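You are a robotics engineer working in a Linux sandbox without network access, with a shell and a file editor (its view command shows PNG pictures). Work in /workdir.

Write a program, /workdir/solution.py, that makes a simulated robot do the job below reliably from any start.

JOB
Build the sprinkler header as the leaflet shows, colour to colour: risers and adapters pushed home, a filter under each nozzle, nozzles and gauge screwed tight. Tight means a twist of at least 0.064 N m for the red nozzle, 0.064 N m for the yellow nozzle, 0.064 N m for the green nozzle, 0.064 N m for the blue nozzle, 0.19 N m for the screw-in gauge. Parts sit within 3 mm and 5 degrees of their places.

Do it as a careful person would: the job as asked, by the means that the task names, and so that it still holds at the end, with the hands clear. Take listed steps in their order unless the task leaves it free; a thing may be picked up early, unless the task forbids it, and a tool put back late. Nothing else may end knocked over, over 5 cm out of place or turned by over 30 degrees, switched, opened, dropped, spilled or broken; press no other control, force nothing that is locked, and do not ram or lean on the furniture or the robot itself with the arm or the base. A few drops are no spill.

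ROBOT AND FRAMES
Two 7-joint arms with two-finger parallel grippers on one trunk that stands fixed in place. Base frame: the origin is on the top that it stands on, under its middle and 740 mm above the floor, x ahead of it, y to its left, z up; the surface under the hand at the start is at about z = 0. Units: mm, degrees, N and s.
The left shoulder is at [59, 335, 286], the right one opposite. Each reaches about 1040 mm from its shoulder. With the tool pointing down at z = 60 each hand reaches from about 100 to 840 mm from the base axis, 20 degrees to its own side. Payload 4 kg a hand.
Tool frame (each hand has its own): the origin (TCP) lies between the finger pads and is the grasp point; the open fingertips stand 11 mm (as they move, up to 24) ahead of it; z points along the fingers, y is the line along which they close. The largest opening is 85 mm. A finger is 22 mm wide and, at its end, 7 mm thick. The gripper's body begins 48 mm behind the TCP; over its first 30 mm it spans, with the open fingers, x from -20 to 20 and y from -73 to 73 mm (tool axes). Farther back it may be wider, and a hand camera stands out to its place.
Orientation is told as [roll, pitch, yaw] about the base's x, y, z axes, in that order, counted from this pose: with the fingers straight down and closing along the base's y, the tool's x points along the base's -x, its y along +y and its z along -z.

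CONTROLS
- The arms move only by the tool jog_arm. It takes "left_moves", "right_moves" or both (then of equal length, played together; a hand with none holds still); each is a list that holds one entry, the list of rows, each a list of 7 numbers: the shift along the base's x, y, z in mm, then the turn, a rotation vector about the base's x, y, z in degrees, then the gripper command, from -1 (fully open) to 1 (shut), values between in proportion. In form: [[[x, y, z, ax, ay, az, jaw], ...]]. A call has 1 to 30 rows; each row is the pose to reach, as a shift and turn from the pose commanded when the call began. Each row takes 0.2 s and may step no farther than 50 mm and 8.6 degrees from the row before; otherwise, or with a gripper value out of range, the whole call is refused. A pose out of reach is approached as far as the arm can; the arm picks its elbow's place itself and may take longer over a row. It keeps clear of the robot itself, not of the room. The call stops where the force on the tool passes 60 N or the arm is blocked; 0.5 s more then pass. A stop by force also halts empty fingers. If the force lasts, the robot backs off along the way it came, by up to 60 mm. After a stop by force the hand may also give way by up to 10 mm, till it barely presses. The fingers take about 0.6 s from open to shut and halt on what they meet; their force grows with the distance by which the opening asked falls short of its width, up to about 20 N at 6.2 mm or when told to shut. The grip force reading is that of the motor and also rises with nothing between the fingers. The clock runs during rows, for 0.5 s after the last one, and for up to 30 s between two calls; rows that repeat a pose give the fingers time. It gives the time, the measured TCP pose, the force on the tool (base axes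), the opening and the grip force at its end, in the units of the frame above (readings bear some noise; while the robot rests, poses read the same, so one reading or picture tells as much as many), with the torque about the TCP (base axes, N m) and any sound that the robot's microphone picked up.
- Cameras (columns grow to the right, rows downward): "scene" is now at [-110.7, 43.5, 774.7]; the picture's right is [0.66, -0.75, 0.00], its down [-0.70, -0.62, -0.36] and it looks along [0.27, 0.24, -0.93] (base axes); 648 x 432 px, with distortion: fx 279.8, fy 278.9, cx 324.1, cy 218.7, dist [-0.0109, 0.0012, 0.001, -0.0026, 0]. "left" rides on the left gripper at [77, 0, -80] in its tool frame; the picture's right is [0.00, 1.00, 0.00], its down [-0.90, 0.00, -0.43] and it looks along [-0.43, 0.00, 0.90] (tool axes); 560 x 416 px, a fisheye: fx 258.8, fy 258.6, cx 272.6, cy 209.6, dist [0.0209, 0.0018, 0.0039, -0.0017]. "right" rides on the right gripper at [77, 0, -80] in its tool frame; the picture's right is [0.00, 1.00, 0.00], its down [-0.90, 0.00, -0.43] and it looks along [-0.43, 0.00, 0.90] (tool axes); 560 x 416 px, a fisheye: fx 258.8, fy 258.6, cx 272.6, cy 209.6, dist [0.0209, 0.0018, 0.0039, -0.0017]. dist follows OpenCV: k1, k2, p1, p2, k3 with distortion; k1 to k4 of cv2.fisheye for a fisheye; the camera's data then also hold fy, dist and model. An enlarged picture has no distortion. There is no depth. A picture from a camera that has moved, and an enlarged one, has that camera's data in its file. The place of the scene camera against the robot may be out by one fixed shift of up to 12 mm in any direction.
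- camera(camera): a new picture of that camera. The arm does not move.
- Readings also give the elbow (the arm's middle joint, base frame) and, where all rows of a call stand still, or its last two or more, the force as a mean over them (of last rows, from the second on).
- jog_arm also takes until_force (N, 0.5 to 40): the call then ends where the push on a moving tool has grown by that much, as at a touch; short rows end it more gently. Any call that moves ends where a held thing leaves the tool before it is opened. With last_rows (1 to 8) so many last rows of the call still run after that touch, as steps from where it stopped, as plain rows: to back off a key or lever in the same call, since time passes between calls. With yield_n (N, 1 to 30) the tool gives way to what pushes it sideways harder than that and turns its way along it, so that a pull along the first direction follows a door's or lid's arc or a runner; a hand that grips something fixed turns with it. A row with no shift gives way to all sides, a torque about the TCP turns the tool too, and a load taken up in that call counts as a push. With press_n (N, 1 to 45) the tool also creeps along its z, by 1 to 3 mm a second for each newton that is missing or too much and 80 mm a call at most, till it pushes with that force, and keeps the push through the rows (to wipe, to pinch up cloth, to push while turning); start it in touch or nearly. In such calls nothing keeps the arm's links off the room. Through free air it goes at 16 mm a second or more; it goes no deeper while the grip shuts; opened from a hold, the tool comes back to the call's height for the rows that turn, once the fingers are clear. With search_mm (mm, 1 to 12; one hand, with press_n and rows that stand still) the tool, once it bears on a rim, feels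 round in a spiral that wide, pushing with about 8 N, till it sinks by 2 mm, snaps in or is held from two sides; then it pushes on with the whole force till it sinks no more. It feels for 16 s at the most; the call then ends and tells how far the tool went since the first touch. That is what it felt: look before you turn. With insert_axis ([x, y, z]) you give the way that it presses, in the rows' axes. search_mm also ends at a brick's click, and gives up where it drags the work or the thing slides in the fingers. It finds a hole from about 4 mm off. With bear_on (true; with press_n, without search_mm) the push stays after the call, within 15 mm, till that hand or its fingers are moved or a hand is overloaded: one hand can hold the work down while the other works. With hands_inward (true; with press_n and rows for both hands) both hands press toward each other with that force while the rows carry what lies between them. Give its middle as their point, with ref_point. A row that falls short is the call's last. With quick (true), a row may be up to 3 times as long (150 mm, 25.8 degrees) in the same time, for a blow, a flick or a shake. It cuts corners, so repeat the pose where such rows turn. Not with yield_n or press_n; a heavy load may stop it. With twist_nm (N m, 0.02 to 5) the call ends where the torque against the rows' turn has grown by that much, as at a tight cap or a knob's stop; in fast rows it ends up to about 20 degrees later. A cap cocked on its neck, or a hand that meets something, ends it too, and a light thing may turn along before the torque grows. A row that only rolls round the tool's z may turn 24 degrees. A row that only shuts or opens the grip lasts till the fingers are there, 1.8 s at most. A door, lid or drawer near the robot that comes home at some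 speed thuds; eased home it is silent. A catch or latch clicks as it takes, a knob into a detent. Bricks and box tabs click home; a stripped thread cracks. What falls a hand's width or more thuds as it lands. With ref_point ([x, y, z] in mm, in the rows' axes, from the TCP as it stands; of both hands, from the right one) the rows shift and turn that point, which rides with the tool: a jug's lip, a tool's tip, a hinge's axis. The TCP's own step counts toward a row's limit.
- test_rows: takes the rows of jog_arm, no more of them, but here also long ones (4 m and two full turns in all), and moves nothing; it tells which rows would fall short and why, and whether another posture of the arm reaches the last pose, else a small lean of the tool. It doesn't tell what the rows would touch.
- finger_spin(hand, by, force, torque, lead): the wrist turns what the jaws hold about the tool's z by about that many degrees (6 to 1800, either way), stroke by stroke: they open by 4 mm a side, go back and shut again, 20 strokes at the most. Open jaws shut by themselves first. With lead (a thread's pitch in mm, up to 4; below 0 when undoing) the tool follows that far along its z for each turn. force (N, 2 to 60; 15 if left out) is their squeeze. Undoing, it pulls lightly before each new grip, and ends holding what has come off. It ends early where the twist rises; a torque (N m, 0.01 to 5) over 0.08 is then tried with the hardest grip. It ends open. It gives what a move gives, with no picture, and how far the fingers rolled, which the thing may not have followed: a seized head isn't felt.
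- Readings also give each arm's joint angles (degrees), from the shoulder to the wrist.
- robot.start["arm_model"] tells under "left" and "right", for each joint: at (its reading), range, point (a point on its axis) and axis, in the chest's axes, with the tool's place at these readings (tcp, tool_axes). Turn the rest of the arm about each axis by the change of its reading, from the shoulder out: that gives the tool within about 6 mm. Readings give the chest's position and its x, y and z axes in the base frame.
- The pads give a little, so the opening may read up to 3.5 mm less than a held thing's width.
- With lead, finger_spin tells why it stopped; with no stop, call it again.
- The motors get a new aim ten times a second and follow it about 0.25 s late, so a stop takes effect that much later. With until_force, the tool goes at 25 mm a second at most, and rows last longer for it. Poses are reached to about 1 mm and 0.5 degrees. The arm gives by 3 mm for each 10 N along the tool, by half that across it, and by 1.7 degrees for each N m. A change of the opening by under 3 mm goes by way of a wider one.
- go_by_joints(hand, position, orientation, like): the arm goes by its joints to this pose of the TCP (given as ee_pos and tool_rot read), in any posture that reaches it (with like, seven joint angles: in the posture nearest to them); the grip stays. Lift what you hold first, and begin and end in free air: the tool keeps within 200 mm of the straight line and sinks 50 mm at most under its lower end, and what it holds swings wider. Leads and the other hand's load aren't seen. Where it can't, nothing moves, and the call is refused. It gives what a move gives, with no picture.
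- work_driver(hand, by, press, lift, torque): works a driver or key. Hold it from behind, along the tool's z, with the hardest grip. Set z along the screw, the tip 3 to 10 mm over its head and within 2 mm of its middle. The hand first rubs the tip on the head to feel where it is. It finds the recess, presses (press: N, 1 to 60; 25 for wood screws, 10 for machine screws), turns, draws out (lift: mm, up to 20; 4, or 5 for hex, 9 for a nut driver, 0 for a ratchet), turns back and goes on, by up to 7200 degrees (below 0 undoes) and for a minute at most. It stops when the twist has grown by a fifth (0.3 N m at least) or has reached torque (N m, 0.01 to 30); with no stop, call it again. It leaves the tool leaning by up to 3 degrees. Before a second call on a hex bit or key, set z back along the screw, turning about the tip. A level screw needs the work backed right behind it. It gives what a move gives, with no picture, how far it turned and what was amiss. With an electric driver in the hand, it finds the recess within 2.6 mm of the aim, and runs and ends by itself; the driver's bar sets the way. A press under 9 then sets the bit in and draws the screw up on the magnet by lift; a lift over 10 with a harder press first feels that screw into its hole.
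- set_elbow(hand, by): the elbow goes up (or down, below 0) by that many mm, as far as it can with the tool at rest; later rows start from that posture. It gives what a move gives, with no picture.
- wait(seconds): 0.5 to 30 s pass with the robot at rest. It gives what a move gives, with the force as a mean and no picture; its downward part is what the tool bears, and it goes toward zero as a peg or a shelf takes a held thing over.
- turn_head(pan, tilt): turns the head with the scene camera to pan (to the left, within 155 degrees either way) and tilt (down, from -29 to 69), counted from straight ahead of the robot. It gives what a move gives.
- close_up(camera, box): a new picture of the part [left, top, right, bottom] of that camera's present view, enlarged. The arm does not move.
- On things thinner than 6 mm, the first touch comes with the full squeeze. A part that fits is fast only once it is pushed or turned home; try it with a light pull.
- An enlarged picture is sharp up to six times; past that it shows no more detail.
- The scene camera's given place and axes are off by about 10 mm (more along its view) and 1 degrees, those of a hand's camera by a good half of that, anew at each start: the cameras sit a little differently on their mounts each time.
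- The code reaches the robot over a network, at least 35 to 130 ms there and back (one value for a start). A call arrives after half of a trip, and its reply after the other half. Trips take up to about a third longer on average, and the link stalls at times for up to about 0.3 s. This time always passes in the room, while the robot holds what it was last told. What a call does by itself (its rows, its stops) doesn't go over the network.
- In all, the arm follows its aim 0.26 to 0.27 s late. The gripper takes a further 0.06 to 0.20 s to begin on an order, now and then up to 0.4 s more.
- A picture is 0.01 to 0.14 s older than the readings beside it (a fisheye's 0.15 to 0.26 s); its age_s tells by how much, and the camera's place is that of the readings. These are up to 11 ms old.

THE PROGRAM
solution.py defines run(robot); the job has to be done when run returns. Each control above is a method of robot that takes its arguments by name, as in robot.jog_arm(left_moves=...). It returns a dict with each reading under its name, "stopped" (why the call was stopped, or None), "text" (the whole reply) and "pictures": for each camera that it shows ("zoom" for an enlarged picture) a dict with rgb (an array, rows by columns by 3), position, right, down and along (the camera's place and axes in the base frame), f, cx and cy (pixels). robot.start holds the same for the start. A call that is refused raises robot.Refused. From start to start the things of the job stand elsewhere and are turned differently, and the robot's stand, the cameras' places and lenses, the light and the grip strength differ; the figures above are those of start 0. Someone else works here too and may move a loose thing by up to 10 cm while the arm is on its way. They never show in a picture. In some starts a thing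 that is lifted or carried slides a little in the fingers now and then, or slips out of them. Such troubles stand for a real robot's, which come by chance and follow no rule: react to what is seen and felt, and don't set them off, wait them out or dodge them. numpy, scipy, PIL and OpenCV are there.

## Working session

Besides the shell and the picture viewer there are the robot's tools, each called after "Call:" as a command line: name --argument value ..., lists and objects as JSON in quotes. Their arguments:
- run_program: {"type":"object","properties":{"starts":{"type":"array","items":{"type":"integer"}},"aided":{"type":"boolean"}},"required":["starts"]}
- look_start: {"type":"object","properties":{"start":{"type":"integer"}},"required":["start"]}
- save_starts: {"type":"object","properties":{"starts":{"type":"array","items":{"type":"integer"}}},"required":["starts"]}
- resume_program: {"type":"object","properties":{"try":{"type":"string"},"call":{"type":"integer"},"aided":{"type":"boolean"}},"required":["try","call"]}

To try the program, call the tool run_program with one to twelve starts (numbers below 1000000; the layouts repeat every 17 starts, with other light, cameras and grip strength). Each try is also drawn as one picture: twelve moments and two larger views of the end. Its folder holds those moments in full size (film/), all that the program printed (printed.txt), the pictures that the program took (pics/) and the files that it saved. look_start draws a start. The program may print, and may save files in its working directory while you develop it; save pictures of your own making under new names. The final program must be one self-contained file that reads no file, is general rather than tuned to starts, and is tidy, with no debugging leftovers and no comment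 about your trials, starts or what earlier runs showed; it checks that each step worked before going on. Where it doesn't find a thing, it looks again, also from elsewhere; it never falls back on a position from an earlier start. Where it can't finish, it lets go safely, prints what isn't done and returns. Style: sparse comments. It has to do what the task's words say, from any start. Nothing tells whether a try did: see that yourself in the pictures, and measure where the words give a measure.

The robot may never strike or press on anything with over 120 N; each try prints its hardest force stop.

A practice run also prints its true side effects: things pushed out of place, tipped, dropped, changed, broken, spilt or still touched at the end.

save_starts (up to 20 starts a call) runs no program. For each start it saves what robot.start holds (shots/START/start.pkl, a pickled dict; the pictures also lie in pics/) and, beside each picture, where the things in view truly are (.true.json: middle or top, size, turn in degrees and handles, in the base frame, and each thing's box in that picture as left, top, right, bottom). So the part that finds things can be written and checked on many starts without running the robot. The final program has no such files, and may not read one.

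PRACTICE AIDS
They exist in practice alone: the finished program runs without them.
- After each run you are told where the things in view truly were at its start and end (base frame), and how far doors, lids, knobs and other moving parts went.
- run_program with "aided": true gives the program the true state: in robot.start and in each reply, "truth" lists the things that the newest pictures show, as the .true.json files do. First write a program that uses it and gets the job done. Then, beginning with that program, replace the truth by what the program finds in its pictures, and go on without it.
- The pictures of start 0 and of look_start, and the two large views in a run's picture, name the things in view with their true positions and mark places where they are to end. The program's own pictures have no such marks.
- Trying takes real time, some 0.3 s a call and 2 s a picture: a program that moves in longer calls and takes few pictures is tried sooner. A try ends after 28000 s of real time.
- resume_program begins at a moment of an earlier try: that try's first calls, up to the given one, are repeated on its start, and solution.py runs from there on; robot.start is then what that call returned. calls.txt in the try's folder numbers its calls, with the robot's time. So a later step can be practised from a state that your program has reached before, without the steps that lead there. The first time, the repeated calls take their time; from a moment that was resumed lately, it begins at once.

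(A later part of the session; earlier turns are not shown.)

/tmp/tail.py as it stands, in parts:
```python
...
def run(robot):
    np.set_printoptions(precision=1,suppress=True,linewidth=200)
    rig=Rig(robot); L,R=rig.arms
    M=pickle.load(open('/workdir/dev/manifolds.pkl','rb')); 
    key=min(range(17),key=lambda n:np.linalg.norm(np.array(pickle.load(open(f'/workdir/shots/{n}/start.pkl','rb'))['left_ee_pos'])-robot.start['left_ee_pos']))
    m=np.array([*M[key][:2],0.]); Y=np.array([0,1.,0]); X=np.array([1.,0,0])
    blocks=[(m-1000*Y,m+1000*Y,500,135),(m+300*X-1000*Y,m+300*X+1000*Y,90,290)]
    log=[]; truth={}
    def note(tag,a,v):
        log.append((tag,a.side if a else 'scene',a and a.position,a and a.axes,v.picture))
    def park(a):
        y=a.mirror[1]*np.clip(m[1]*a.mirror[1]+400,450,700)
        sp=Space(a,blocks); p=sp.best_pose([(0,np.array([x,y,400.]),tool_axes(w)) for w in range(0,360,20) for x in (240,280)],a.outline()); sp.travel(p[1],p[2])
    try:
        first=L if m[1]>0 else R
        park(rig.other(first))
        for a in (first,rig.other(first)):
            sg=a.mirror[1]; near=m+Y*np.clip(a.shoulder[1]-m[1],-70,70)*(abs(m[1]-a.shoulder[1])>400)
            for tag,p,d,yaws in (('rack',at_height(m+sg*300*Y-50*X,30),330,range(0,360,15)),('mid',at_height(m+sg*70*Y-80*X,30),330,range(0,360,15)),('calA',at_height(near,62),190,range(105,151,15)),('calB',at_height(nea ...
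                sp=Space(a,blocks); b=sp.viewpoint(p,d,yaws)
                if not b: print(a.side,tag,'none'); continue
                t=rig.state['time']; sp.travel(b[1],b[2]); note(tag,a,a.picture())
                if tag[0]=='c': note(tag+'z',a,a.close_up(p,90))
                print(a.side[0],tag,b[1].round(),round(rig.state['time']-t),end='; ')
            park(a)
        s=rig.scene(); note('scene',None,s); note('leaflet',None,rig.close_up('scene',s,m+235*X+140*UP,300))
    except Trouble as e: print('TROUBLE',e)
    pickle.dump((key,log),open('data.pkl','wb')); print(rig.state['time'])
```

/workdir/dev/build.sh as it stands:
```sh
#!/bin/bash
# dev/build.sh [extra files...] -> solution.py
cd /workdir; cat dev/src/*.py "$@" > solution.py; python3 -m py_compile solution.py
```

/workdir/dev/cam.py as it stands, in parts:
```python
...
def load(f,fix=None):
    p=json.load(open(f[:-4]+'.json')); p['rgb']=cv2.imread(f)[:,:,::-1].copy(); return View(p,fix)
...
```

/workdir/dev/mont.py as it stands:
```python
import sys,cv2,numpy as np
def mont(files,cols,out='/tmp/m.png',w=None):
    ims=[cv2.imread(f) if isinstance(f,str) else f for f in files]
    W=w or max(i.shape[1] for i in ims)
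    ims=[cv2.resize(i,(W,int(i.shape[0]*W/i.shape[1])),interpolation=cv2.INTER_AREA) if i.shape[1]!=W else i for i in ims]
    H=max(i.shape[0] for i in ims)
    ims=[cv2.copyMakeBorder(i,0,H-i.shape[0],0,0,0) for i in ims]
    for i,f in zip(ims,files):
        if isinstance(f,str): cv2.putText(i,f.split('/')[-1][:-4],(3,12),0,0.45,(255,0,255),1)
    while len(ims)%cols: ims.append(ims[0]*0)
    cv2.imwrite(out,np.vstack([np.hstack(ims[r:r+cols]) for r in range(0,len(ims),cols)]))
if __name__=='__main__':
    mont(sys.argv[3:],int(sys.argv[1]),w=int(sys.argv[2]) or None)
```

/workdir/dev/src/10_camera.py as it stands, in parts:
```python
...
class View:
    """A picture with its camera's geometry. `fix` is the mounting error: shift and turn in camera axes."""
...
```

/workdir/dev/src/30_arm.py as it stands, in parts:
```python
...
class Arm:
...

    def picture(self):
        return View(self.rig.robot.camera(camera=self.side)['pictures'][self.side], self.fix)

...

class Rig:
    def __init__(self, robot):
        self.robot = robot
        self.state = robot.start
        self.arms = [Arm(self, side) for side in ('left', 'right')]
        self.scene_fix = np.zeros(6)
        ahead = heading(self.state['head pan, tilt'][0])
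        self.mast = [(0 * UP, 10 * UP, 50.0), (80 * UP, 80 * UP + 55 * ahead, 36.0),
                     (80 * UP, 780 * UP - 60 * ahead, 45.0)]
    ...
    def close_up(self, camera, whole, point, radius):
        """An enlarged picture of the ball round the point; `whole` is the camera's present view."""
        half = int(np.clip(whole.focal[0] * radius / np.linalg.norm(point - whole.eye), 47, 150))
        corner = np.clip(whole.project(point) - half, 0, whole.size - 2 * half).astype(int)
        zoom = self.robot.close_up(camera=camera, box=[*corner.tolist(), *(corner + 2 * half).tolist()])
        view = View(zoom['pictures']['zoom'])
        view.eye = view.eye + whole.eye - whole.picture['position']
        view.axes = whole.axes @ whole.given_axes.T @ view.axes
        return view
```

View /workdir/runs/016_start14/film.png

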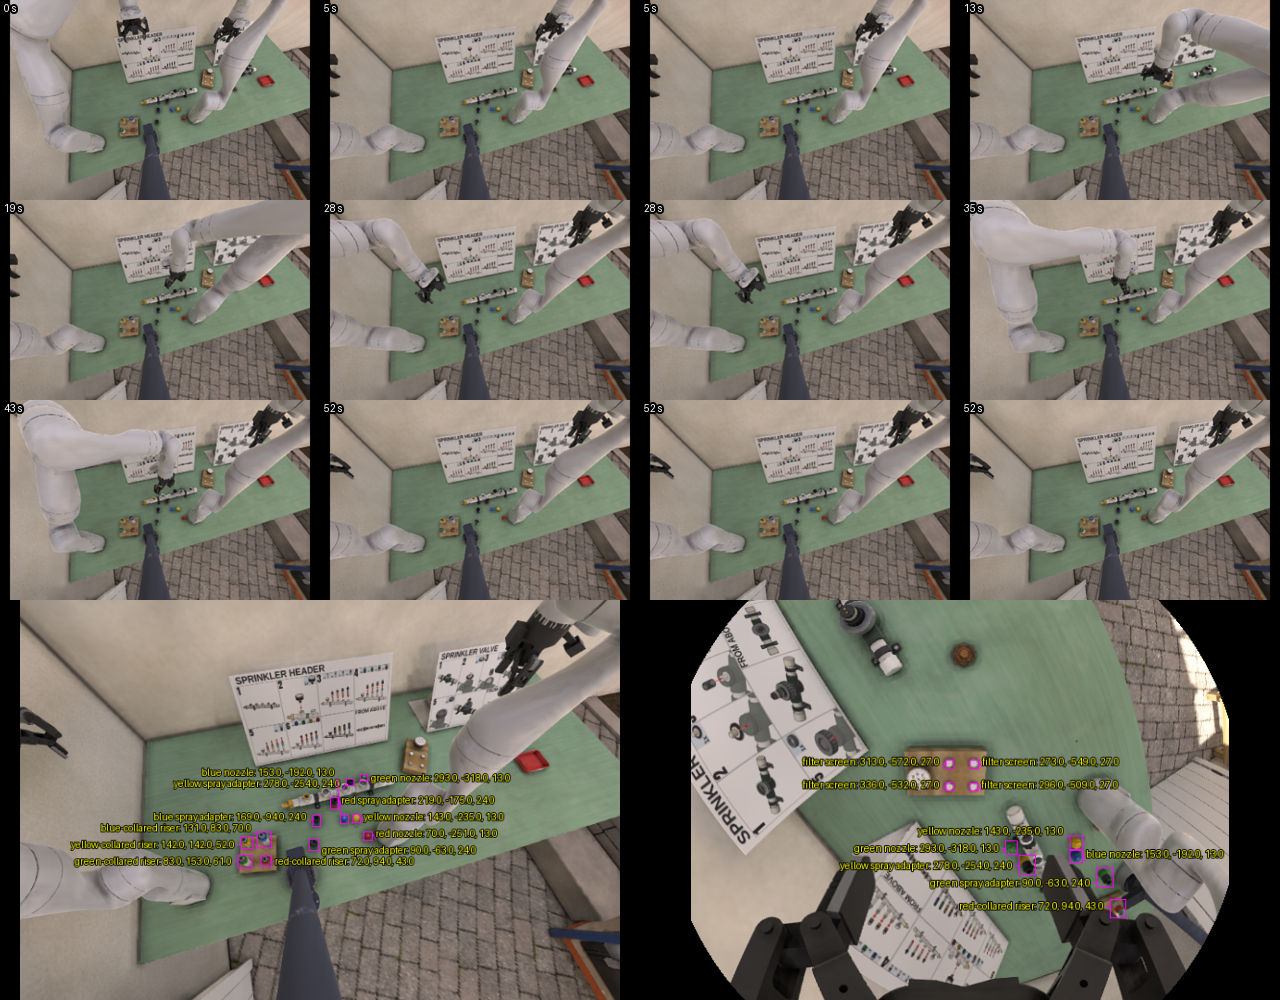

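```bash
cd /workdir; python3 - <<'E'
import pickle,sys; sys.path.insert(0,'/workdir')
from solution import *
np.set_printoptions(precision=2,suppress=True,linewidth=200)
for s in (14,16):
    k,log=pickle.load(open(f'runs/016_start{s}/data.pkl','rb'))
    for sd in ('left','right'):
        D=[(A,pic['position']-p) for tag,side,p,A,pic in log if side==sd and tag[-1]!='z']
        print(s,sd,np.array([d-A@[77,0,-80] for A,d in D]).tolist().__class__ and np.array([d-A@[77,0,-80] for A,d in D]).round(1).tolist())
E
```

```text
14 left [[0.4, -0.9, -1.1], [0.5, -1.0, -0.8], [0.4, -0.9, -1.0], [0.1, -0.9, -0.7]]
14 right [[-1.0, -0.3, -0.7], [-1.0, -0.3, -0.6], [-0.8, -0.3, -0.1], [-1.3, -0.1, -0.4]]
16 left [[-0.8, -0.5, -1.0], [-0.7, -0.7, -1.3], [-1.3, -0.2, -1.1], [-1.1, -0.4, -1.0]]
16 right [[-0.2, 1.2, -0.7], [-0.3, 0.9, -0.5], [-0.5, 1.2, -0.4], [0.0, 1.0, -0.4]]
```

```bash
cd /workdir
python3 - <<'E'
p='dev/src/30_arm.py'; s=open(p).read()
a=s.index("    def picture(self):"); b=s.index("class Rig:")
s=s[:a]+'''    def view(self, picture):
        return View({**picture, 'position': self.position + self.axes @ self.camera_at}, self.fix)

    def picture(self):
        return self.view(self.rig.robot.camera(camera=self.side)['pictures'][self.side])

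    def close_up(self, point, radius):
        right, down, along = (self.axes @ self.camera_axes).T
        whole = self.view({**self.lens, 'right': right, 'down': down, 'along': along})
        return self.rig.close_up(self.side, whole, point, radius)


'''+s[b:]
s=s.replace("""        view.eye = view.eye + whole.eye - whole.picture['position']
        view.axes = whole.axes @ whole.given_axes.T @ view.axes
""","""        view.eye, view.axes = whole.eye, whole.axes @ whole.given_axes.T @ view.axes
""")
open(p,'w').write(s)
s=open('/tmp/tail.py').read()
s=s.replace("90,290)]","90,290),(m+760*Y-1000*X,m+760*Y+1000*X,90,2000)]")
s=s.replace("y=a.mirror[1]*np.clip(m[1]*a.mirror[1]+400,450,700)","y=a.mirror[1]*np.clip(m[1]*a.mirror[1]+450,280,700)").replace("for x in (240,280)","for x in (240,280,320)")
s=s.replace("if tag[0]=='c':","if tag!='mid':").replace("a.close_up(p,90)","a.close_up(p,90 if tag[0]=='c' else 140)")
s=s.replace("print(a.side[0],tag,b[1].round(),round(rig.state['time']-t),end='; ')","pass").replace("print('TROUBLE',e)","print('TROUBLE',e,rig.state['text'][-300:])")
open('/tmp/tail.py','w').write(s)
E
dev/build.sh /tmp/tail.py
```

```text
(no output)
```

Call:
run_program --starts '[0,1,2,3,4,7,10,13,15,31]'

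```text
start 0: the program ran to its end; ended at 50 s after 33 calls; force stops 0; side effects: none; picture: runs/017_start0/film.png
truly, at the start (base frame, mm): filter screen middle [118.0, -56.0, 27.0], turned -98.0 degrees; filter screen middle [112.0, -101.0, 27.0], turned -98.0 degrees; filter screen middle [163.0, -62.0, 27.0], turned -98.0 degrees; filter screen middle [157.0, -107.0, 27.0], turned -98.0 degrees; red-collared riser middle [162.0, 523.0, 43.0], turned -59.0 degrees; red spray adapter middle [345.0, 270.0, 24.0], turned -81.0 degrees; red nozzle middle [101.0, 202.0, 13.0], turned -114.0 degrees; yellow-collared riser middle [183.0, 605.0, 52.0], turned -59.0 degrees; yellow spray adapter middle [213.0, 248.0, 24.0], turned -95.0 degrees; yellow nozzle middle [261.0, 277.0, 13.0], turned -97.0 degrees; green-collared riser middle [132.0, 575.0, 61.0], turned -59.0 degrees; green spray adapter middle [262.0, 383.0, 24.0], turned -115.0 degrees; green nozzle middle [332.0, 56.0, 13.0], turned -66.0 degrees; blue-collared riser middle [214.0, 554.0, 70.0], turned -59.0 degrees; blue spray adapter middle [161.0, 248.0, 24.0], turned -123.0 degrees; blue nozzle middle [226.0, 149.0, 13.0], turned -92.0 degrees
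truly, at the end (base frame, mm): filter screen middle [118.0, -56.0, 27.0], turned -98.0 degrees; filter screen middle [112.0, -101.0, 27.0], turned -98.0 degrees; filter screen middle [163.0, -62.0, 27.0], turned -98.0 degrees; filter screen middle [157.0, -107.0, 27.0], turned -98.0 degrees; red-collared riser middle [162.0, 523.0, 43.0], turned -59.0 degrees; red spray adapter middle [345.0, 270.0, 24.0], turned -81.0 degrees; red nozzle middle [101.0, 202.0, 13.0], turned -114.0 degrees; yellow-collared riser middle [183.0, 605.0, 52.0], turned -59.0 degrees; yellow spray adapter middle [213.0, 248.0, 24.0], turned -95.0 degrees; yellow nozzle middle [261.0, 277.0, 13.0], turned -97.0 degrees; green-collared riser middle [132.0, 575.0, 61.0], turned -59.0 degrees; green spray adapter middle [262.0, 383.0, 24.0], turned -115.0 degrees; green nozzle middle [332.0, 56.0, 13.0], turned -66.0 degrees; blue-collared riser middle [214.0, 554.0, 70.0], turned -59.0 degrees; blue spray adapter middle [161.0, 248.0, 24.0], turned -123.0 degrees; blue nozzle middle [226.0, 149.0, 13.0], turned -92.0 degrees
49.8

start 1: the program ran to its end; ended at 0 s after 2 calls; force stops 0; side effects: none; picture: runs/017_start1/film.png
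truly, at the start (base frame, mm): filter screen middle [230.0, -262.0, 27.0], turned -62.0 degrees; filter screen middle [251.0, -303.0, 27.0], turned -62.0 degrees; filter screen middle [270.0, -240.0, 27.0], turned -62.0 degrees; filter screen middle [292.0, -281.0, 27.0], turned -62.0 degrees; red-collared riser middle [295.0, 337.0, 43.0], turned -100.0 degrees; red spray adapter middle [58.0, 154.0, 24.0], turned -69.0 degrees; red nozzle middle [126.0, -57.0, 13.0], turned -52.0 degrees; yellow-collared riser middle [364.0, 386.0, 52.0], turned -100.0 degrees; yellow spray adapter middle [210.0, 2.0, 24.0], turned -71.0 degrees; yellow nozzle middle [195.0, 169.0, 13.0], turned -96.0 degrees; green-collared riser middle [305.0, 396.0, 61.0], turned -100.0 degrees; green spray adapter middle [150.0, 216.0, 24.0], turned -112.0 degrees; green nozzle middle [188.0, -88.0, 13.0], turned -93.0 degrees; blue-collared riser middle [354.0, 327.0, 70.0], turned -100.0 degrees; blue spray adapter middle [91.0, 100.0, 24.0], turned -99.0 degrees; blue nozzle middle [100.0, 25.0, 13.0], turned -66.0 degrees
truly, at the end (base frame, mm): filter screen middle [230.0, -262.0, 27.0], turned -62.0 degrees; filter screen middle [251.0, -303.0, 27.0], turned -62.0 degrees; filter screen middle [270.0, -240.0, 27.0], turned -62.0 degrees; filter screen middle [292.0, -281.0, 27.0], turned -62.0 degrees; red-collared riser middle [295.0, 337.0, 43.0], turned -100.0 degrees; red spray adapter middle [58.0, 154.0, 24.0], turned -69.0 degrees; red nozzle middle [126.0, -57.0, 13.0], turned -52.0 degrees; yellow-collared riser middle [364.0, 386.0, 52.0], turned -100.0 degrees; yellow spray adapter middle [210.0, 2.0, 24.0], turned -71.0 degrees; yellow nozzle middle [195.0, 169.0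, 13.0], turned -96.0 degrees; green-collared riser middle [305.0, 396.0, 61.0], turned -100.0 degrees; green spray adapter middle [150.0, 216.0, 24.0], turned -112.0 degrees; green nozzle middle [188.0, -88.0, 13.0], turned -93.0 degrees; blue-collared riser middle [354.0, 327.0, 70.0], turned -100.0 degrees; blue spray adapter middle [91.0, 100.0, 24.0], turned -99.0 degrees; blue nozzle middle [100.0, 25.0, 13.0], turned -66.0 degrees
TROUBLE no clear way for the right arm .01, -0.02, -0.03]
right_finger_gap: 85.3
right_grasp_force: 0.0
right_joint angles: [-48.0, 39.9, -89.9, 94.7, 40.0, 86.3, 135.0]
right_elbow: [228.6, -533.9, 613.5]
chest position: [0.1, 0.0, 285.8]
chest axes: [[1.0, -0.0004, 0.0], [0.0004, 1.0, 0.0], [0.0, 0.0, 1.0]]
head pan, tilt: [-9.7, 68.8]
0.0

start 2: the program ran to its end; ended at 52 s after 33 calls; force stops 0; side effects: none; picture: runs/017_start2/film.png
truly, at the start (base frame, mm): filter screen middle [189.0, -240.0, 27.0], turned -57.0 degrees; filter screen middle [214.0, -278.0, 27.0], turned -57.0 degrees; filter screen middle [227.0, -215.0, 27.0], turned -57.0 degrees; filter screen middle [252.0, -253.0, 27.0], turned -57.0 degrees; red-collared riser middle [211.0, 356.0, 43.0], turned -66.0 degrees; red spray adapter middle [93.0, 205.0, 24.0], turned -94.0 degrees; red nozzle middle [189.0, -60.0, 13.0], turned -90.0 degrees; yellow-collared riser middle [241.0, 435.0, 52.0], turned -66.0 degrees; yellow spray adapter middle [147.0, 116.0, 24.0], turned -120.0 degrees; yellow nozzle middle [291.0, 137.0, 13.0], turned -114.0 degrees; green-collared riser middle [186.0, 411.0, 61.0], turned -66.0 degrees; green spray adapter middle [294.0, 235.0, 24.0], turned -93.0 degrees; green nozzle middle [93.0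, -72.0, 13.0], turned -65.0 degrees; blue-collared riser middle [266.0, 380.0, 70.0], turned -66.0 degrees; blue spray adapter middle [205.0, 102.0, 24.0], turned -81.0 degrees; blue nozzle middle [134.0, 41.0, 13.0], turned -104.0 degrees
truly, at the end (base frame, mm): filter screen middle [189.0, -240.0, 27.0], turned -57.0 degrees; filter screen middle [214.0, -278.0, 27.0], turned -57.0 degrees; filter screen middle [227.0, -215.0, 27.0], turned -57.0 degrees; filter screen middle [252.0, -253.0, 27.0], turned -57.0 degrees; red-collared riser middle [211.0, 356.0, 43.0], turned -66.0 degrees; red spray adapter middle [93.0, 205.0, 24.0], turned -94.0 degrees; red nozzle middle [189.0, -60.0, 13.0], turned -90.0 degrees; yellow-collared riser middle [241.0, 435.0, 52.0], turned -66.0 degrees; yellow spray adapter middle [147.0, 116.0, 24.0], turned -120.0 degrees; yellow nozzle middle [291.0, 137.0, 13.0], turned -114.0 degrees; green-collared riser middle [186.0, 411.0, 61.0], turned -66.0 degrees; green spray adapter middle [294.0, 235.0, 24.0], turned -93.0 degrees; green nozzle middle [93.0, -72.0, 13.0], turned -65.0 degrees; blue-collared riser middle [266.0, 380.0, 70.0], turned -66.0 degrees; blue spray adapter middle [205.0, 102.0, 24.0], turned -81.0 degrees; blue nozzle middle [134.0, 41.0, 13.0], turned -104.0 degrees
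51.9

start 3: the program ran to its end; ended at 50 s after 33 calls; force stops 0; side effects: none; picture: runs/017_start3/film.png
truly, at the start (base frame, mm): filter screen middle [104.0, -22.0, 27.0], turned -86.0 degrees; filter screen middle [107.0, -68.0, 27.0], turned -86.0 degrees; filter screen middle [150.0, -19.0, 27.0], turned -86.0 degrees; filter screen middle [153.0, -65.0, 27.0], turned -86.0 degrees; red-collared riser middle [137.0, 564.0, 43.0], turned -76.0 degrees; red spray adapter middle [286.0, 467.0, 24.0], turned -101.0 degrees; red nozzle middle [57.0, 222.0, 13.0], turned -90.0 degrees; yellow-collared riser middle [180.0, 637.0, 52.0], turned -76.0 degrees; yellow spray adapter middle [213.0, 325.0, 24.0], turned -117.0 degrees; yellow nozzle middle [208.0, 186.0, 13.0], turned -120.0 degrees; green-collared riser middle [122.0, 622.0, 61.0], turned -76.0 degrees; green spray adapter middle [158.0, 456.0, 24.0], turned -87.0 degrees; green nozzle middle [279.0, 17.0, 13.0], turned -126.0 degrees; blue-collared riser middle [195.0, 579.0, 70.0], turned -76.0 degrees; blue spray adapter middle [120.0, 396.0, 24.0], turned -71.0 degrees; blue nozzle middle [125.0, 175.0, 13.0], turned -94.0 degrees
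truly, at the end (base frame, mm): filter screen middle [104.0, -22.0, 27.0], turned -86.0 degrees; filter screen middle [107.0, -68.0, 27.0], turned -86.0 degrees; filter screen middle [150.0, -19.0, 27.0], turned -86.0 degrees; filter screen middle [153.0, -65.0, 27.0], turned -86.0 degrees; red-collared riser middle [137.0, 564.0, 43.0], turned -76.0 degrees; red spray adapter middle [286.0, 467.0, 24.0], turned -101.0 degrees; red nozzle middle [57.0, 222.0, 13.0], turned -90.0 degrees; yellow-collared riser middle [180.0, 637.0, 52.0], turned -76.0 degrees; yellow spray adapter middle [213.0, 325.0, 24.0], turned -117.0 degrees; yellow nozzle middle [208.0, 186.0, 13.0], turned -120.0 degrees; green-collared riser middle [122.0, 622.0, 61.0], turned -76.0 degrees; green spray adapter middle [158.0, 456.0, 24.0], turned -87.0 degrees; green nozzle middle [279.0, 17.0, 13.0], turned -126.0 degrees; blue-collared riser middle [195.0, 579.0, 70.0], turned -76.0 degrees; blue spray adapter middle [120.0, 396.0, 24.0], turned -71.0 degrees; blue nozzle middle [125.0, 175.0, 13.0], turned -94.0 degrees
49.7

start 4: the program ran to its end; ended at 47 s after 33 calls; force stops 0; side effects: none; picture: runs/017_start4/film.png
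truly, at the start (base frame, mm): filter screen middle [147.0, -5.0, 27.0], turned -59.0 degrees; filter screen middle [171.0, -45.0, 27.0], turned -59.0 degrees; filter screen middle [187.0, 18.0, 27.0], turned -59.0 degrees; filter screen middle [210.0, -21.0, 27.0], turned -59.0 degrees; red-collared riser middle [253.0, 603.0, 43.0], turned -92.0 degrees; red spray adapter middle [266.0, 347.0, 24.0], turned -103.0 degrees; red nozzle middle [255.0, 216.0, 13.0], turned -104.0 degrees; yellow-collared riser middle [314.0, 661.0, 52.0], turned -92.0 degrees; yellow spray adapter middle [333.0, 274.0, 24.0], turned -96.0 degrees; yellow nozzle middle [163.0, 308.0, 13.0], turned -62.0 degrees; green-collared riser middle [255.0, 663.0, 61.0], turned -92.0 degrees; green spray adapter middle [120.0, 416.0, 24.0], turned -115.0 degrees; green nozzle middle [340.0, 142.0, 13.0], turned -72.0 degrees; blue-collared riser middle [313.0, 601.0, 70.0], turned -92.0 degrees; blue spray adapter middle [226.0, 407.0, 24.0], turned -128.0 degrees; blue nozzle middle [182.0, 229.0, 13.0], turned -84.0 degrees
truly, at the end (base frame, mm): filter screen middle [147.0, -5.0, 27.0], turned -59.0 degrees; filter screen middle [171.0, -45.0, 27.0], turned -59.0 degrees; filter screen middle [187.0, 18.0, 27.0], turned -59.0 degrees; filter screen middle [210.0, -21.0, 27.0], turned -59.0 degrees; red-collared riser middle [253.0, 603.0, 43.0], turned -92.0 degrees; red spray adapter middle [266.0, 347.0, 24.0], turned -103.0 degrees; red nozzle middle [255.0, 216.0, 13.0], turned -104.0 degrees; yellow-collared riser middle [314.0, 661.0, 52.0], turned -92.0 degrees; yellow spray adapter middle [333.0, 274.0, 24.0], turned -96.0 degrees; yellow nozzle middle [163.0, 308.0, 13.0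], turned -62.0 degrees; green-collared riser middle [255.0, 663.0, 61.0], turned -92.0 degrees; green spray adapter middle [120.0, 416.0, 24.0], turned -115.0 degrees; green nozzle middle [340.0, 142.0, 13.0], turned -72.0 degrees; blue-collared riser middle [313.0, 601.0, 70.0], turned -92.0 degrees; blue spray adapter middle [226.0, 407.0, 24.0], turned -128.0 degrees; blue nozzle middle [182.0, 229.0, 13.0], turned -84.0 degrees
47.2

start 7: the program ran to its end; ended at 48 s after 33 calls; force stops 0; side effects: none; picture: runs/017_start7/film.png
truly, at the start (base frame, mm): filter screen middle [164.0, -345.0, 27.0], turned -81.0 degrees; filter screen middle [171.0, -390.0, 27.0], turned -81.0 degrees; filter screen middle [209.0, -338.0, 27.0], turned -81.0 degrees; filter screen middle [216.0, -383.0, 27.0], turned -81.0 degrees; red-collared riser middle [164.0, 283.0, 43.0], turned -98.0 degrees; red spray adapter middle [72.0, 71.0, 24.0], turned -104.0 degrees; red nozzle middle [97.0, -152.0, 13.0], turned -80.0 degrees; yellow-collared riser middle [231.0, 335.0, 52.0], turned -98.0 degrees; yellow spray adapter middle [201.0, 124.0, 24.0], turned -105.0 degrees; yellow nozzle middle [211.0, 13.0, 13.0], turned -59.0 degrees; green-collared riser middle [172.0, 343.0, 61.0], turned -98.0 degrees; green spray adapter middle [124.0, 166.0, 24.0], turned -103.0 degrees; green nozzle middle [69.0, -99.0, 13.0], turned -117.0 degrees; blue-collared riser middle [224.0, 276.0, 70.0], turned -98.0 degrees; blue spray adapter middle [137.0, 114.0, 24.0], turned -100.0 degrees; blue nozzle middle [133.0, -70.0, 13.0], turned -117.0 degrees
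truly, at the end (base frame, mm): filter screen middle [164.0, -345.0, 27.0], turned -81.0 degrees; filter screen middle [171.0, -390.0, 27.0], turned -81.0 degrees; filter screen middle [209.0, -338.0, 27.0], turned -81.0 degrees; filter screen middle [216.0, -383.0, 27.0], turned -81.0 degrees; red-collared riser middle [164.0, 283.0, 43.0], turned -98.0 degrees; red spray adapter middle [72.0, 71.0, 24.0], turned -104.0 degrees; red nozzle middle [97.0, -152.0, 13.0], turned -80.0 degrees; yellow-collared riser middle [231.0, 335.0, 52.0], turned -98.0 degrees; yellow spray adapter middle [201.0, 124.0, 24.0], turned -105.0 degrees; yellow nozzle middle [211.0, 13.0, 13.0], turned -59.0 degrees; green-collared riser middle [172.0, 343.0, 61.0], turned -98.0 degrees; green spray adapter middle [124.0, 166.0, 24.0], turned -103.0 degrees; green nozzle middle [69.0, -99.0, 13.0], turned -117.0 degrees; blue-collared riser middle [224.0, 276.0, 70.0], turned -98.0 degrees; blue spray adapter middle [137.0, 114.0, 24.0], turned -100.0 degrees; blue nozzle middle [133.0, -70.0, 13.0], turned -117.0 degrees
48.2

start 10: the program ran to its end; ended at 53 s after 33 calls; force stops 0; side effects: none; picture: runs/017_start10/film.png
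truly, at the start (base frame, mm): filter screen middle [115.0, -149.0, 27.0], turned -96.0 degrees; filter screen middle [110.0, -195.0, 27.0], turned -96.0 degrees; filter screen middle [160.0, -153.0, 27.0], turned -96.0 degrees; filter screen middle [156.0, -199.0, 27.0], turned -96.0 degrees; red-collared riser middle [197.0, 464.0, 43.0], turned -87.0 degrees; red spray adapter middle [69.0, 180.0, 24.0], turned -78.0 degrees; red nozzle middle [113.0, -16.0, 13.0], turned -96.0 degrees; yellow-collared riser middle [254.0, 528.0, 52.0], turned -87.0 degrees; yellow spray adapter middle [214.0, 50.0, 24.0], turned -64.0 degrees; yellow nozzle middle [164.0, 210.0, 13.0], turned -51.0 degrees; green-collared riser middle [194.0, 524.0, 61.0], turned -87.0 degrees; green spray adapter middle [100.0, 240.0, 24.0], turned -86.0 degrees; green nozzle middle [98.0, 53.0, 13.0], turned -58.0 degrees; blue-collared riser middle [257.0, 468.0, 70.0], turned -87.0 degrees; blue spray adapter middle [207.0, 301.0, 24.0], turned -67.0 degrees; blue nozzle middle [204.0, -10.0, 13.0], turned -93.0 degrees
truly, at the end (base frame, mm): filter screen middle [115.0, -149.0, 27.0], turned -96.0 degrees; filter screen middle [110.0, -195.0, 27.0], turned -96.0 degrees; filter screen middle [160.0, -153.0, 27.0], turned -96.0 degrees; filter screen middle [156.0, -199.0, 27.0], turned -96.0 degrees; red-collared riser middle [197.0, 464.0, 43.0], turned -87.0 degrees; red spray adapter middle [69.0, 180.0, 24.0], turned -78.0 degrees; red nozzle middle [113.0, -16.0, 13.0], turned -96.0 degrees; yellow-collared riser middle [254.0, 528.0, 52.0], turned -87.0 degrees; yellow spray adapter middle [214.0, 50.0, 24.0], turned -64.0 degrees; yellow nozzle middle [164.0, 210.0, 13.0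], turned -51.0 degrees; green-collared riser middle [194.0, 524.0, 61.0], turned -87.0 degrees; green spray adapter middle [100.0, 240.0, 24.0], turned -86.0 degrees; green nozzle middle [98.0, 53.0, 13.0], turned -58.0 degrees; blue-collared riser middle [257.0, 468.0, 70.0], turned -87.0 degrees; blue spray adapter middle [207.0, 301.0, 24.0], turned -67.0 degrees; blue nozzle middle [204.0, -10.0, 13.0], turned -93.0 degrees
52.6

start 13: the program ran to its end; ended at 0 s after 2 calls; force stops 0; side effects: none; picture: runs/017_start13/film.png
truly, at the start (base frame, mm): filter screen middle [230.0, -239.0, 27.0], turned -67.0 degrees; filter screen middle [248.0, -281.0, 27.0], turned -67.0 degrees; filter screen middle [272.0, -221.0, 27.0], turned -67.0 degrees; filter screen middle [290.0, -263.0, 27.0], turned -67.0 degrees; red-collared riser middle [258.0, 390.0, 43.0], turned -109.0 degrees; red spray adapter middle [214.0, 210.0, 24.0], turned -113.0 degrees; red nozzle middle [50.0, 63.0, 13.0], turned -88.0 degrees; yellow-collared riser middle [334.0, 428.0, 52.0], turned -109.0 degrees; yellow spray adapter middle [294.0, 173.0, 24.0], turned -114.0 degrees; yellow nozzle middle [205.0, 135.0, 13.0], turned -82.0 degrees; green-collared riser middle [277.0, 447.0, 61.0], turned -109.0 degrees; green spray adapter middle [53.0, 218.0, 24.0], turned -55.0 degrees; green nozzle middle [89.0, -29.0, 13.0], turned -84.0 degrees; blue-collared riser middle [315.0, 371.0, 70.0], turned -109.0 degrees; blue spray adapter middle [158.0, 173.0, 24.0], turned -111.0 degrees; blue nozzle middle [194.0, -55.0, 13.0], turned -128.0 degrees
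truly, at the end (base frame, mm): filter screen middle [230.0, -239.0, 27.0], turned -67.0 degrees; filter screen middle [248.0, -281.0, 27.0], turned -67.0 degrees; filter screen middle [272.0, -221.0, 27.0], turned -67.0 degrees; filter screen middle [290.0, -263.0, 27.0], turned -67.0 degrees; red-collared riser middle [258.0, 390.0, 43.0], turned -109.0 degrees; red spray adapter middle [214.0, 210.0, 24.0], turned -113.0 degrees; red nozzle middle [50.0, 63.0, 13.0], turned -88.0 degrees; yellow-collared riser middle [334.0, 428.0, 52.0], turned -109.0 degrees; yellow spray adapter middle [294.0, 173.0, 24.0], turned -114.0 degrees; yellow nozzle middle [205.0, 135.0, 13.0], turned -82.0 degrees; green-collared riser middle [277.0, 447.0, 61.0], turned -109.0 degrees; green spray adapter middle [53.0, 218.0, 24.0], turned -55.0 degrees; green nozzle middle [89.0, -29.0, 13.0], turned -84.0 degrees; blue-collared riser middle [315.0, 371.0, 70.0], turned -109.0 degrees; blue spray adapter middle [158.0, 173.0, 24.0], turned -111.0 degrees; blue nozzle middle [194.0, -55.0, 13.0], turned -128.0 degrees
TROUBLE no clear way for the right arm  [0.04, 0.0, 0.0]
right_finger_gap: 85.2
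right_grasp_force: 0.0
right_joint angles: [-36.7, 34.2, -73.5, 91.7, 33.3, 79.3, 139.4]
right_elbow: [242.2, -473.9, 638.0]
chest position: [-0.1, 0.1, 285.9]
chest axes: [[1.0, -0.0004, 0.0], [0.0004, 1.0, 0.0], [0.0, 0.0, 1.0]]
head pan, tilt: [16.3, 64.4]
0.0

start 15: the program ran to its end; ended at 49 s after 34 calls; force stops 0; side effects: none; picture: runs/017_start15/film.png
truly, at the start (base frame, mm): filter screen middle [210.0, -436.0, 27.0], turned -85.0 degrees; filter screen middle [214.0, -482.0, 27.0], turned -85.0 degrees; filter screen middle [256.0, -432.0, 27.0], turned -85.0 degrees; filter screen middle [260.0, -478.0, 27.0], turned -85.0 degrees; red-collared riser middle [203.0, 240.0, 43.0], turned -126.0 degrees; red spray adapter middle [167.0, 33.0, 24.0], turned -98.0 degrees; red nozzle middle [86.0, -212.0, 13.0], turned -102.0 degrees; yellow-collared riser middle [286.0, 253.0, 52.0], turned -126.0 degrees; yellow spray adapter middle [302.0, -179.0, 24.0], turned -65.0 degrees; yellow nozzle middle [176.0, -145.0, 13.0], turned -90.0 degrees; green-collared riser middle [238.0, 289.0, 61.0], turned -126.0 degrees; green spray adapter middle [119.0, 109.0, 24.0], turned -65.0 degrees; green nozzle middle [223.0, -346.0, 13.0], turned -98.0 degrees; blue-collared riser middle [251.0, 205.0, 70.0], turned -126.0 degrees; blue spray adapter middle [103.0, -76.0, 24.0], turned -98.0 degrees; blue nozzle middle [168.0, -264.0, 13.0], turned -120.0 degrees
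truly, at the end (base frame, mm): filter screen middle [210.0, -436.0, 27.0], turned -85.0 degrees; filter screen middle [214.0, -482.0, 27.0], turned -85.0 degrees; filter screen middle [256.0, -432.0, 27.0], turned -85.0 degrees; filter screen middle [260.0, -478.0, 27.0], turned -85.0 degrees; red-collared riser middle [203.0, 240.0, 43.0], turned -126.0 degrees; red spray adapter middle [167.0, 33.0, 24.0], turned -98.0 degrees; red nozzle middle [86.0, -212.0, 13.0], turned -102.0 degrees; yellow-collared riser middle [286.0, 253.0, 52.0], turned -126.0 degrees; yellow spray adapter middle [302.0, -179.0, 24.0], turned -65.0 degrees; yellow nozzle middle [176.0, -145.0, 13.0], turned -90.0 degrees; green-collared riser middle [238.0, 289.0, 61.0], turned -126.0 degrees; green spray adapter middle [119.0, 109.0, 24.0], turned -65.0 degrees; green nozzle middle [223.0, -346.0, 13.0], turned -98.0 degrees; blue-collared riser middle [251.0, 205.0, 70.0], turned -126.0 degrees; blue spray adapter middle [103.0, -76.0, 24.0], turned -98.0 degrees; blue nozzle middle [168.0, -264.0, 13.0], turned -120.0 degrees
49.1

start 31: the program ran to its end; ended at 29 s after 19 calls; force stops 1, the hardest at 60 N; side effects: none; picture: runs/017_start31/film.png
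truly, at the start (base frame, mm): filter screen middle [296.0, -509.0, 27.0], turned -120.0 degrees; filter screen middle [273.0, -549.0, 27.0], turned -120.0 degrees; filter screen middle [336.0, -532.0, 27.0], turned -120.0 degrees; filter screen middle [312.0, -572.0, 27.0], turned -120.0 degrees; red-collared riser middle [72.0, 94.0, 43.0], turned -101.0 degrees; red spray adapter middle [219.0, -175.0, 24.0], turned -128.0 degrees; red nozzle middle [70.0, -251.0, 13.0], turned -101.0 degrees; yellow-collared riser middle [142.0, 142.0, 52.0], turned -101.0 degrees; yellow spray adapter middle [278.0, -254.0, 24.0], turned -97.0 degrees; yellow nozzle middle [143.0, -235.0, 13.0], turned -81.0 degrees; green-collared riser middle [83.0, 153.0, 61.0], turned -101.0 degrees; green spray adapter middle [90.0, -63.0, 24.0], turned -129.0 degrees; green nozzle middle [293.0, -318.0, 13.0], turned -111.0 degrees; blue-collared riser middle [131.0, 83.0, 70.0], turned -101.0 degrees; blue spray adapter middle [169.0, -94.0, 24.0], turned -92.0 degrees; blue nozzle middle [153.0, -192.0, 13.0], turned -84.0 degrees
truly, at the end (base frame, mm): filter screen middle [296.0, -509.0, 27.0], turned -120.0 degrees; filter screen middle [273.0, -549.0, 27.0], turned -120.0 degrees; filter screen middle [336.0, -532.0, 27.0], turned -120.0 degrees; filter screen middle [312.0, -572.0, 27.0], turned -120.0 degrees; red-collared riser middle [72.0, 94.0, 43.0], turned -101.0 degrees; red spray adapter middle [219.0, -175.0, 24.0], turned -128.0 degrees; red nozzle middle [70.0, -251.0, 13.0], turned -101.0 degrees; yellow-collared riser middle [142.0, 142.0, 52.0], turned -101.0 degrees; yellow spray adapter middle [278.0, -254.0, 24.0], turned -97.0 degrees; yellow nozzle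 middle [143.0, -235.0, 13.0], turned -81.0 degrees; green-collared riser middle [83.0, 153.0, 61.0], turned -101.0 degrees; green spray adapter middle [90.0, -63.0, 24.0], turned -129.0 degrees; green nozzle middle [293.0, -318.0, 13.0], turned -111.0 degrees; blue-collared riser middle [131.0, 83.0, 70.0], turned -101.0 degrees; blue spray adapter middle [169.0, -94.0, 24.0], turned -92.0 degrees; blue nozzle middle [153.0, -192.0, 13.0], turned -84.0 degrees
TROUBLE the left arm did not arrive (stopped (left hand): the force on the tool passed its limit at 60 N (the readings are from after the stop); the commanded pose is now the measured one) 0.1, 285.7]
chest axes: [[1.0, 0.0002, 0.0], [-0.0002, 1.0, 0.0], [0.0, 0.0, 1.0]]
head pan, tilt: [-23.5, 62.3]
stops so far: 1, the hardest at 60 N
stopped (left hand): the force on the tool passed its limit at 60 N (the readings are from after the stop); the commanded pose is now the measured one
28.6
```

```bash
cd /workdir; python3 - <<'E'
import pickle
for s in (0,2,3,4,7,10,15,31): print(s,pickle.load(open(f'runs/017_start{s}/data.pkl','rb'))[0],end='; ')
E
tail -4 runs/017_start31/calls.txt; python3 dev/mont.py 3 420 $(ls runs/017_start31/film/* | tail -3)
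```

```text
0 0; 2 2; 3 3; 4 4; 7 7; 10 10; 15 15; 31 6; 16 23.6 s camera
17 23.6 s close_up
18 24.6 s jog_arm
19 28.6 s go_by_joints
```

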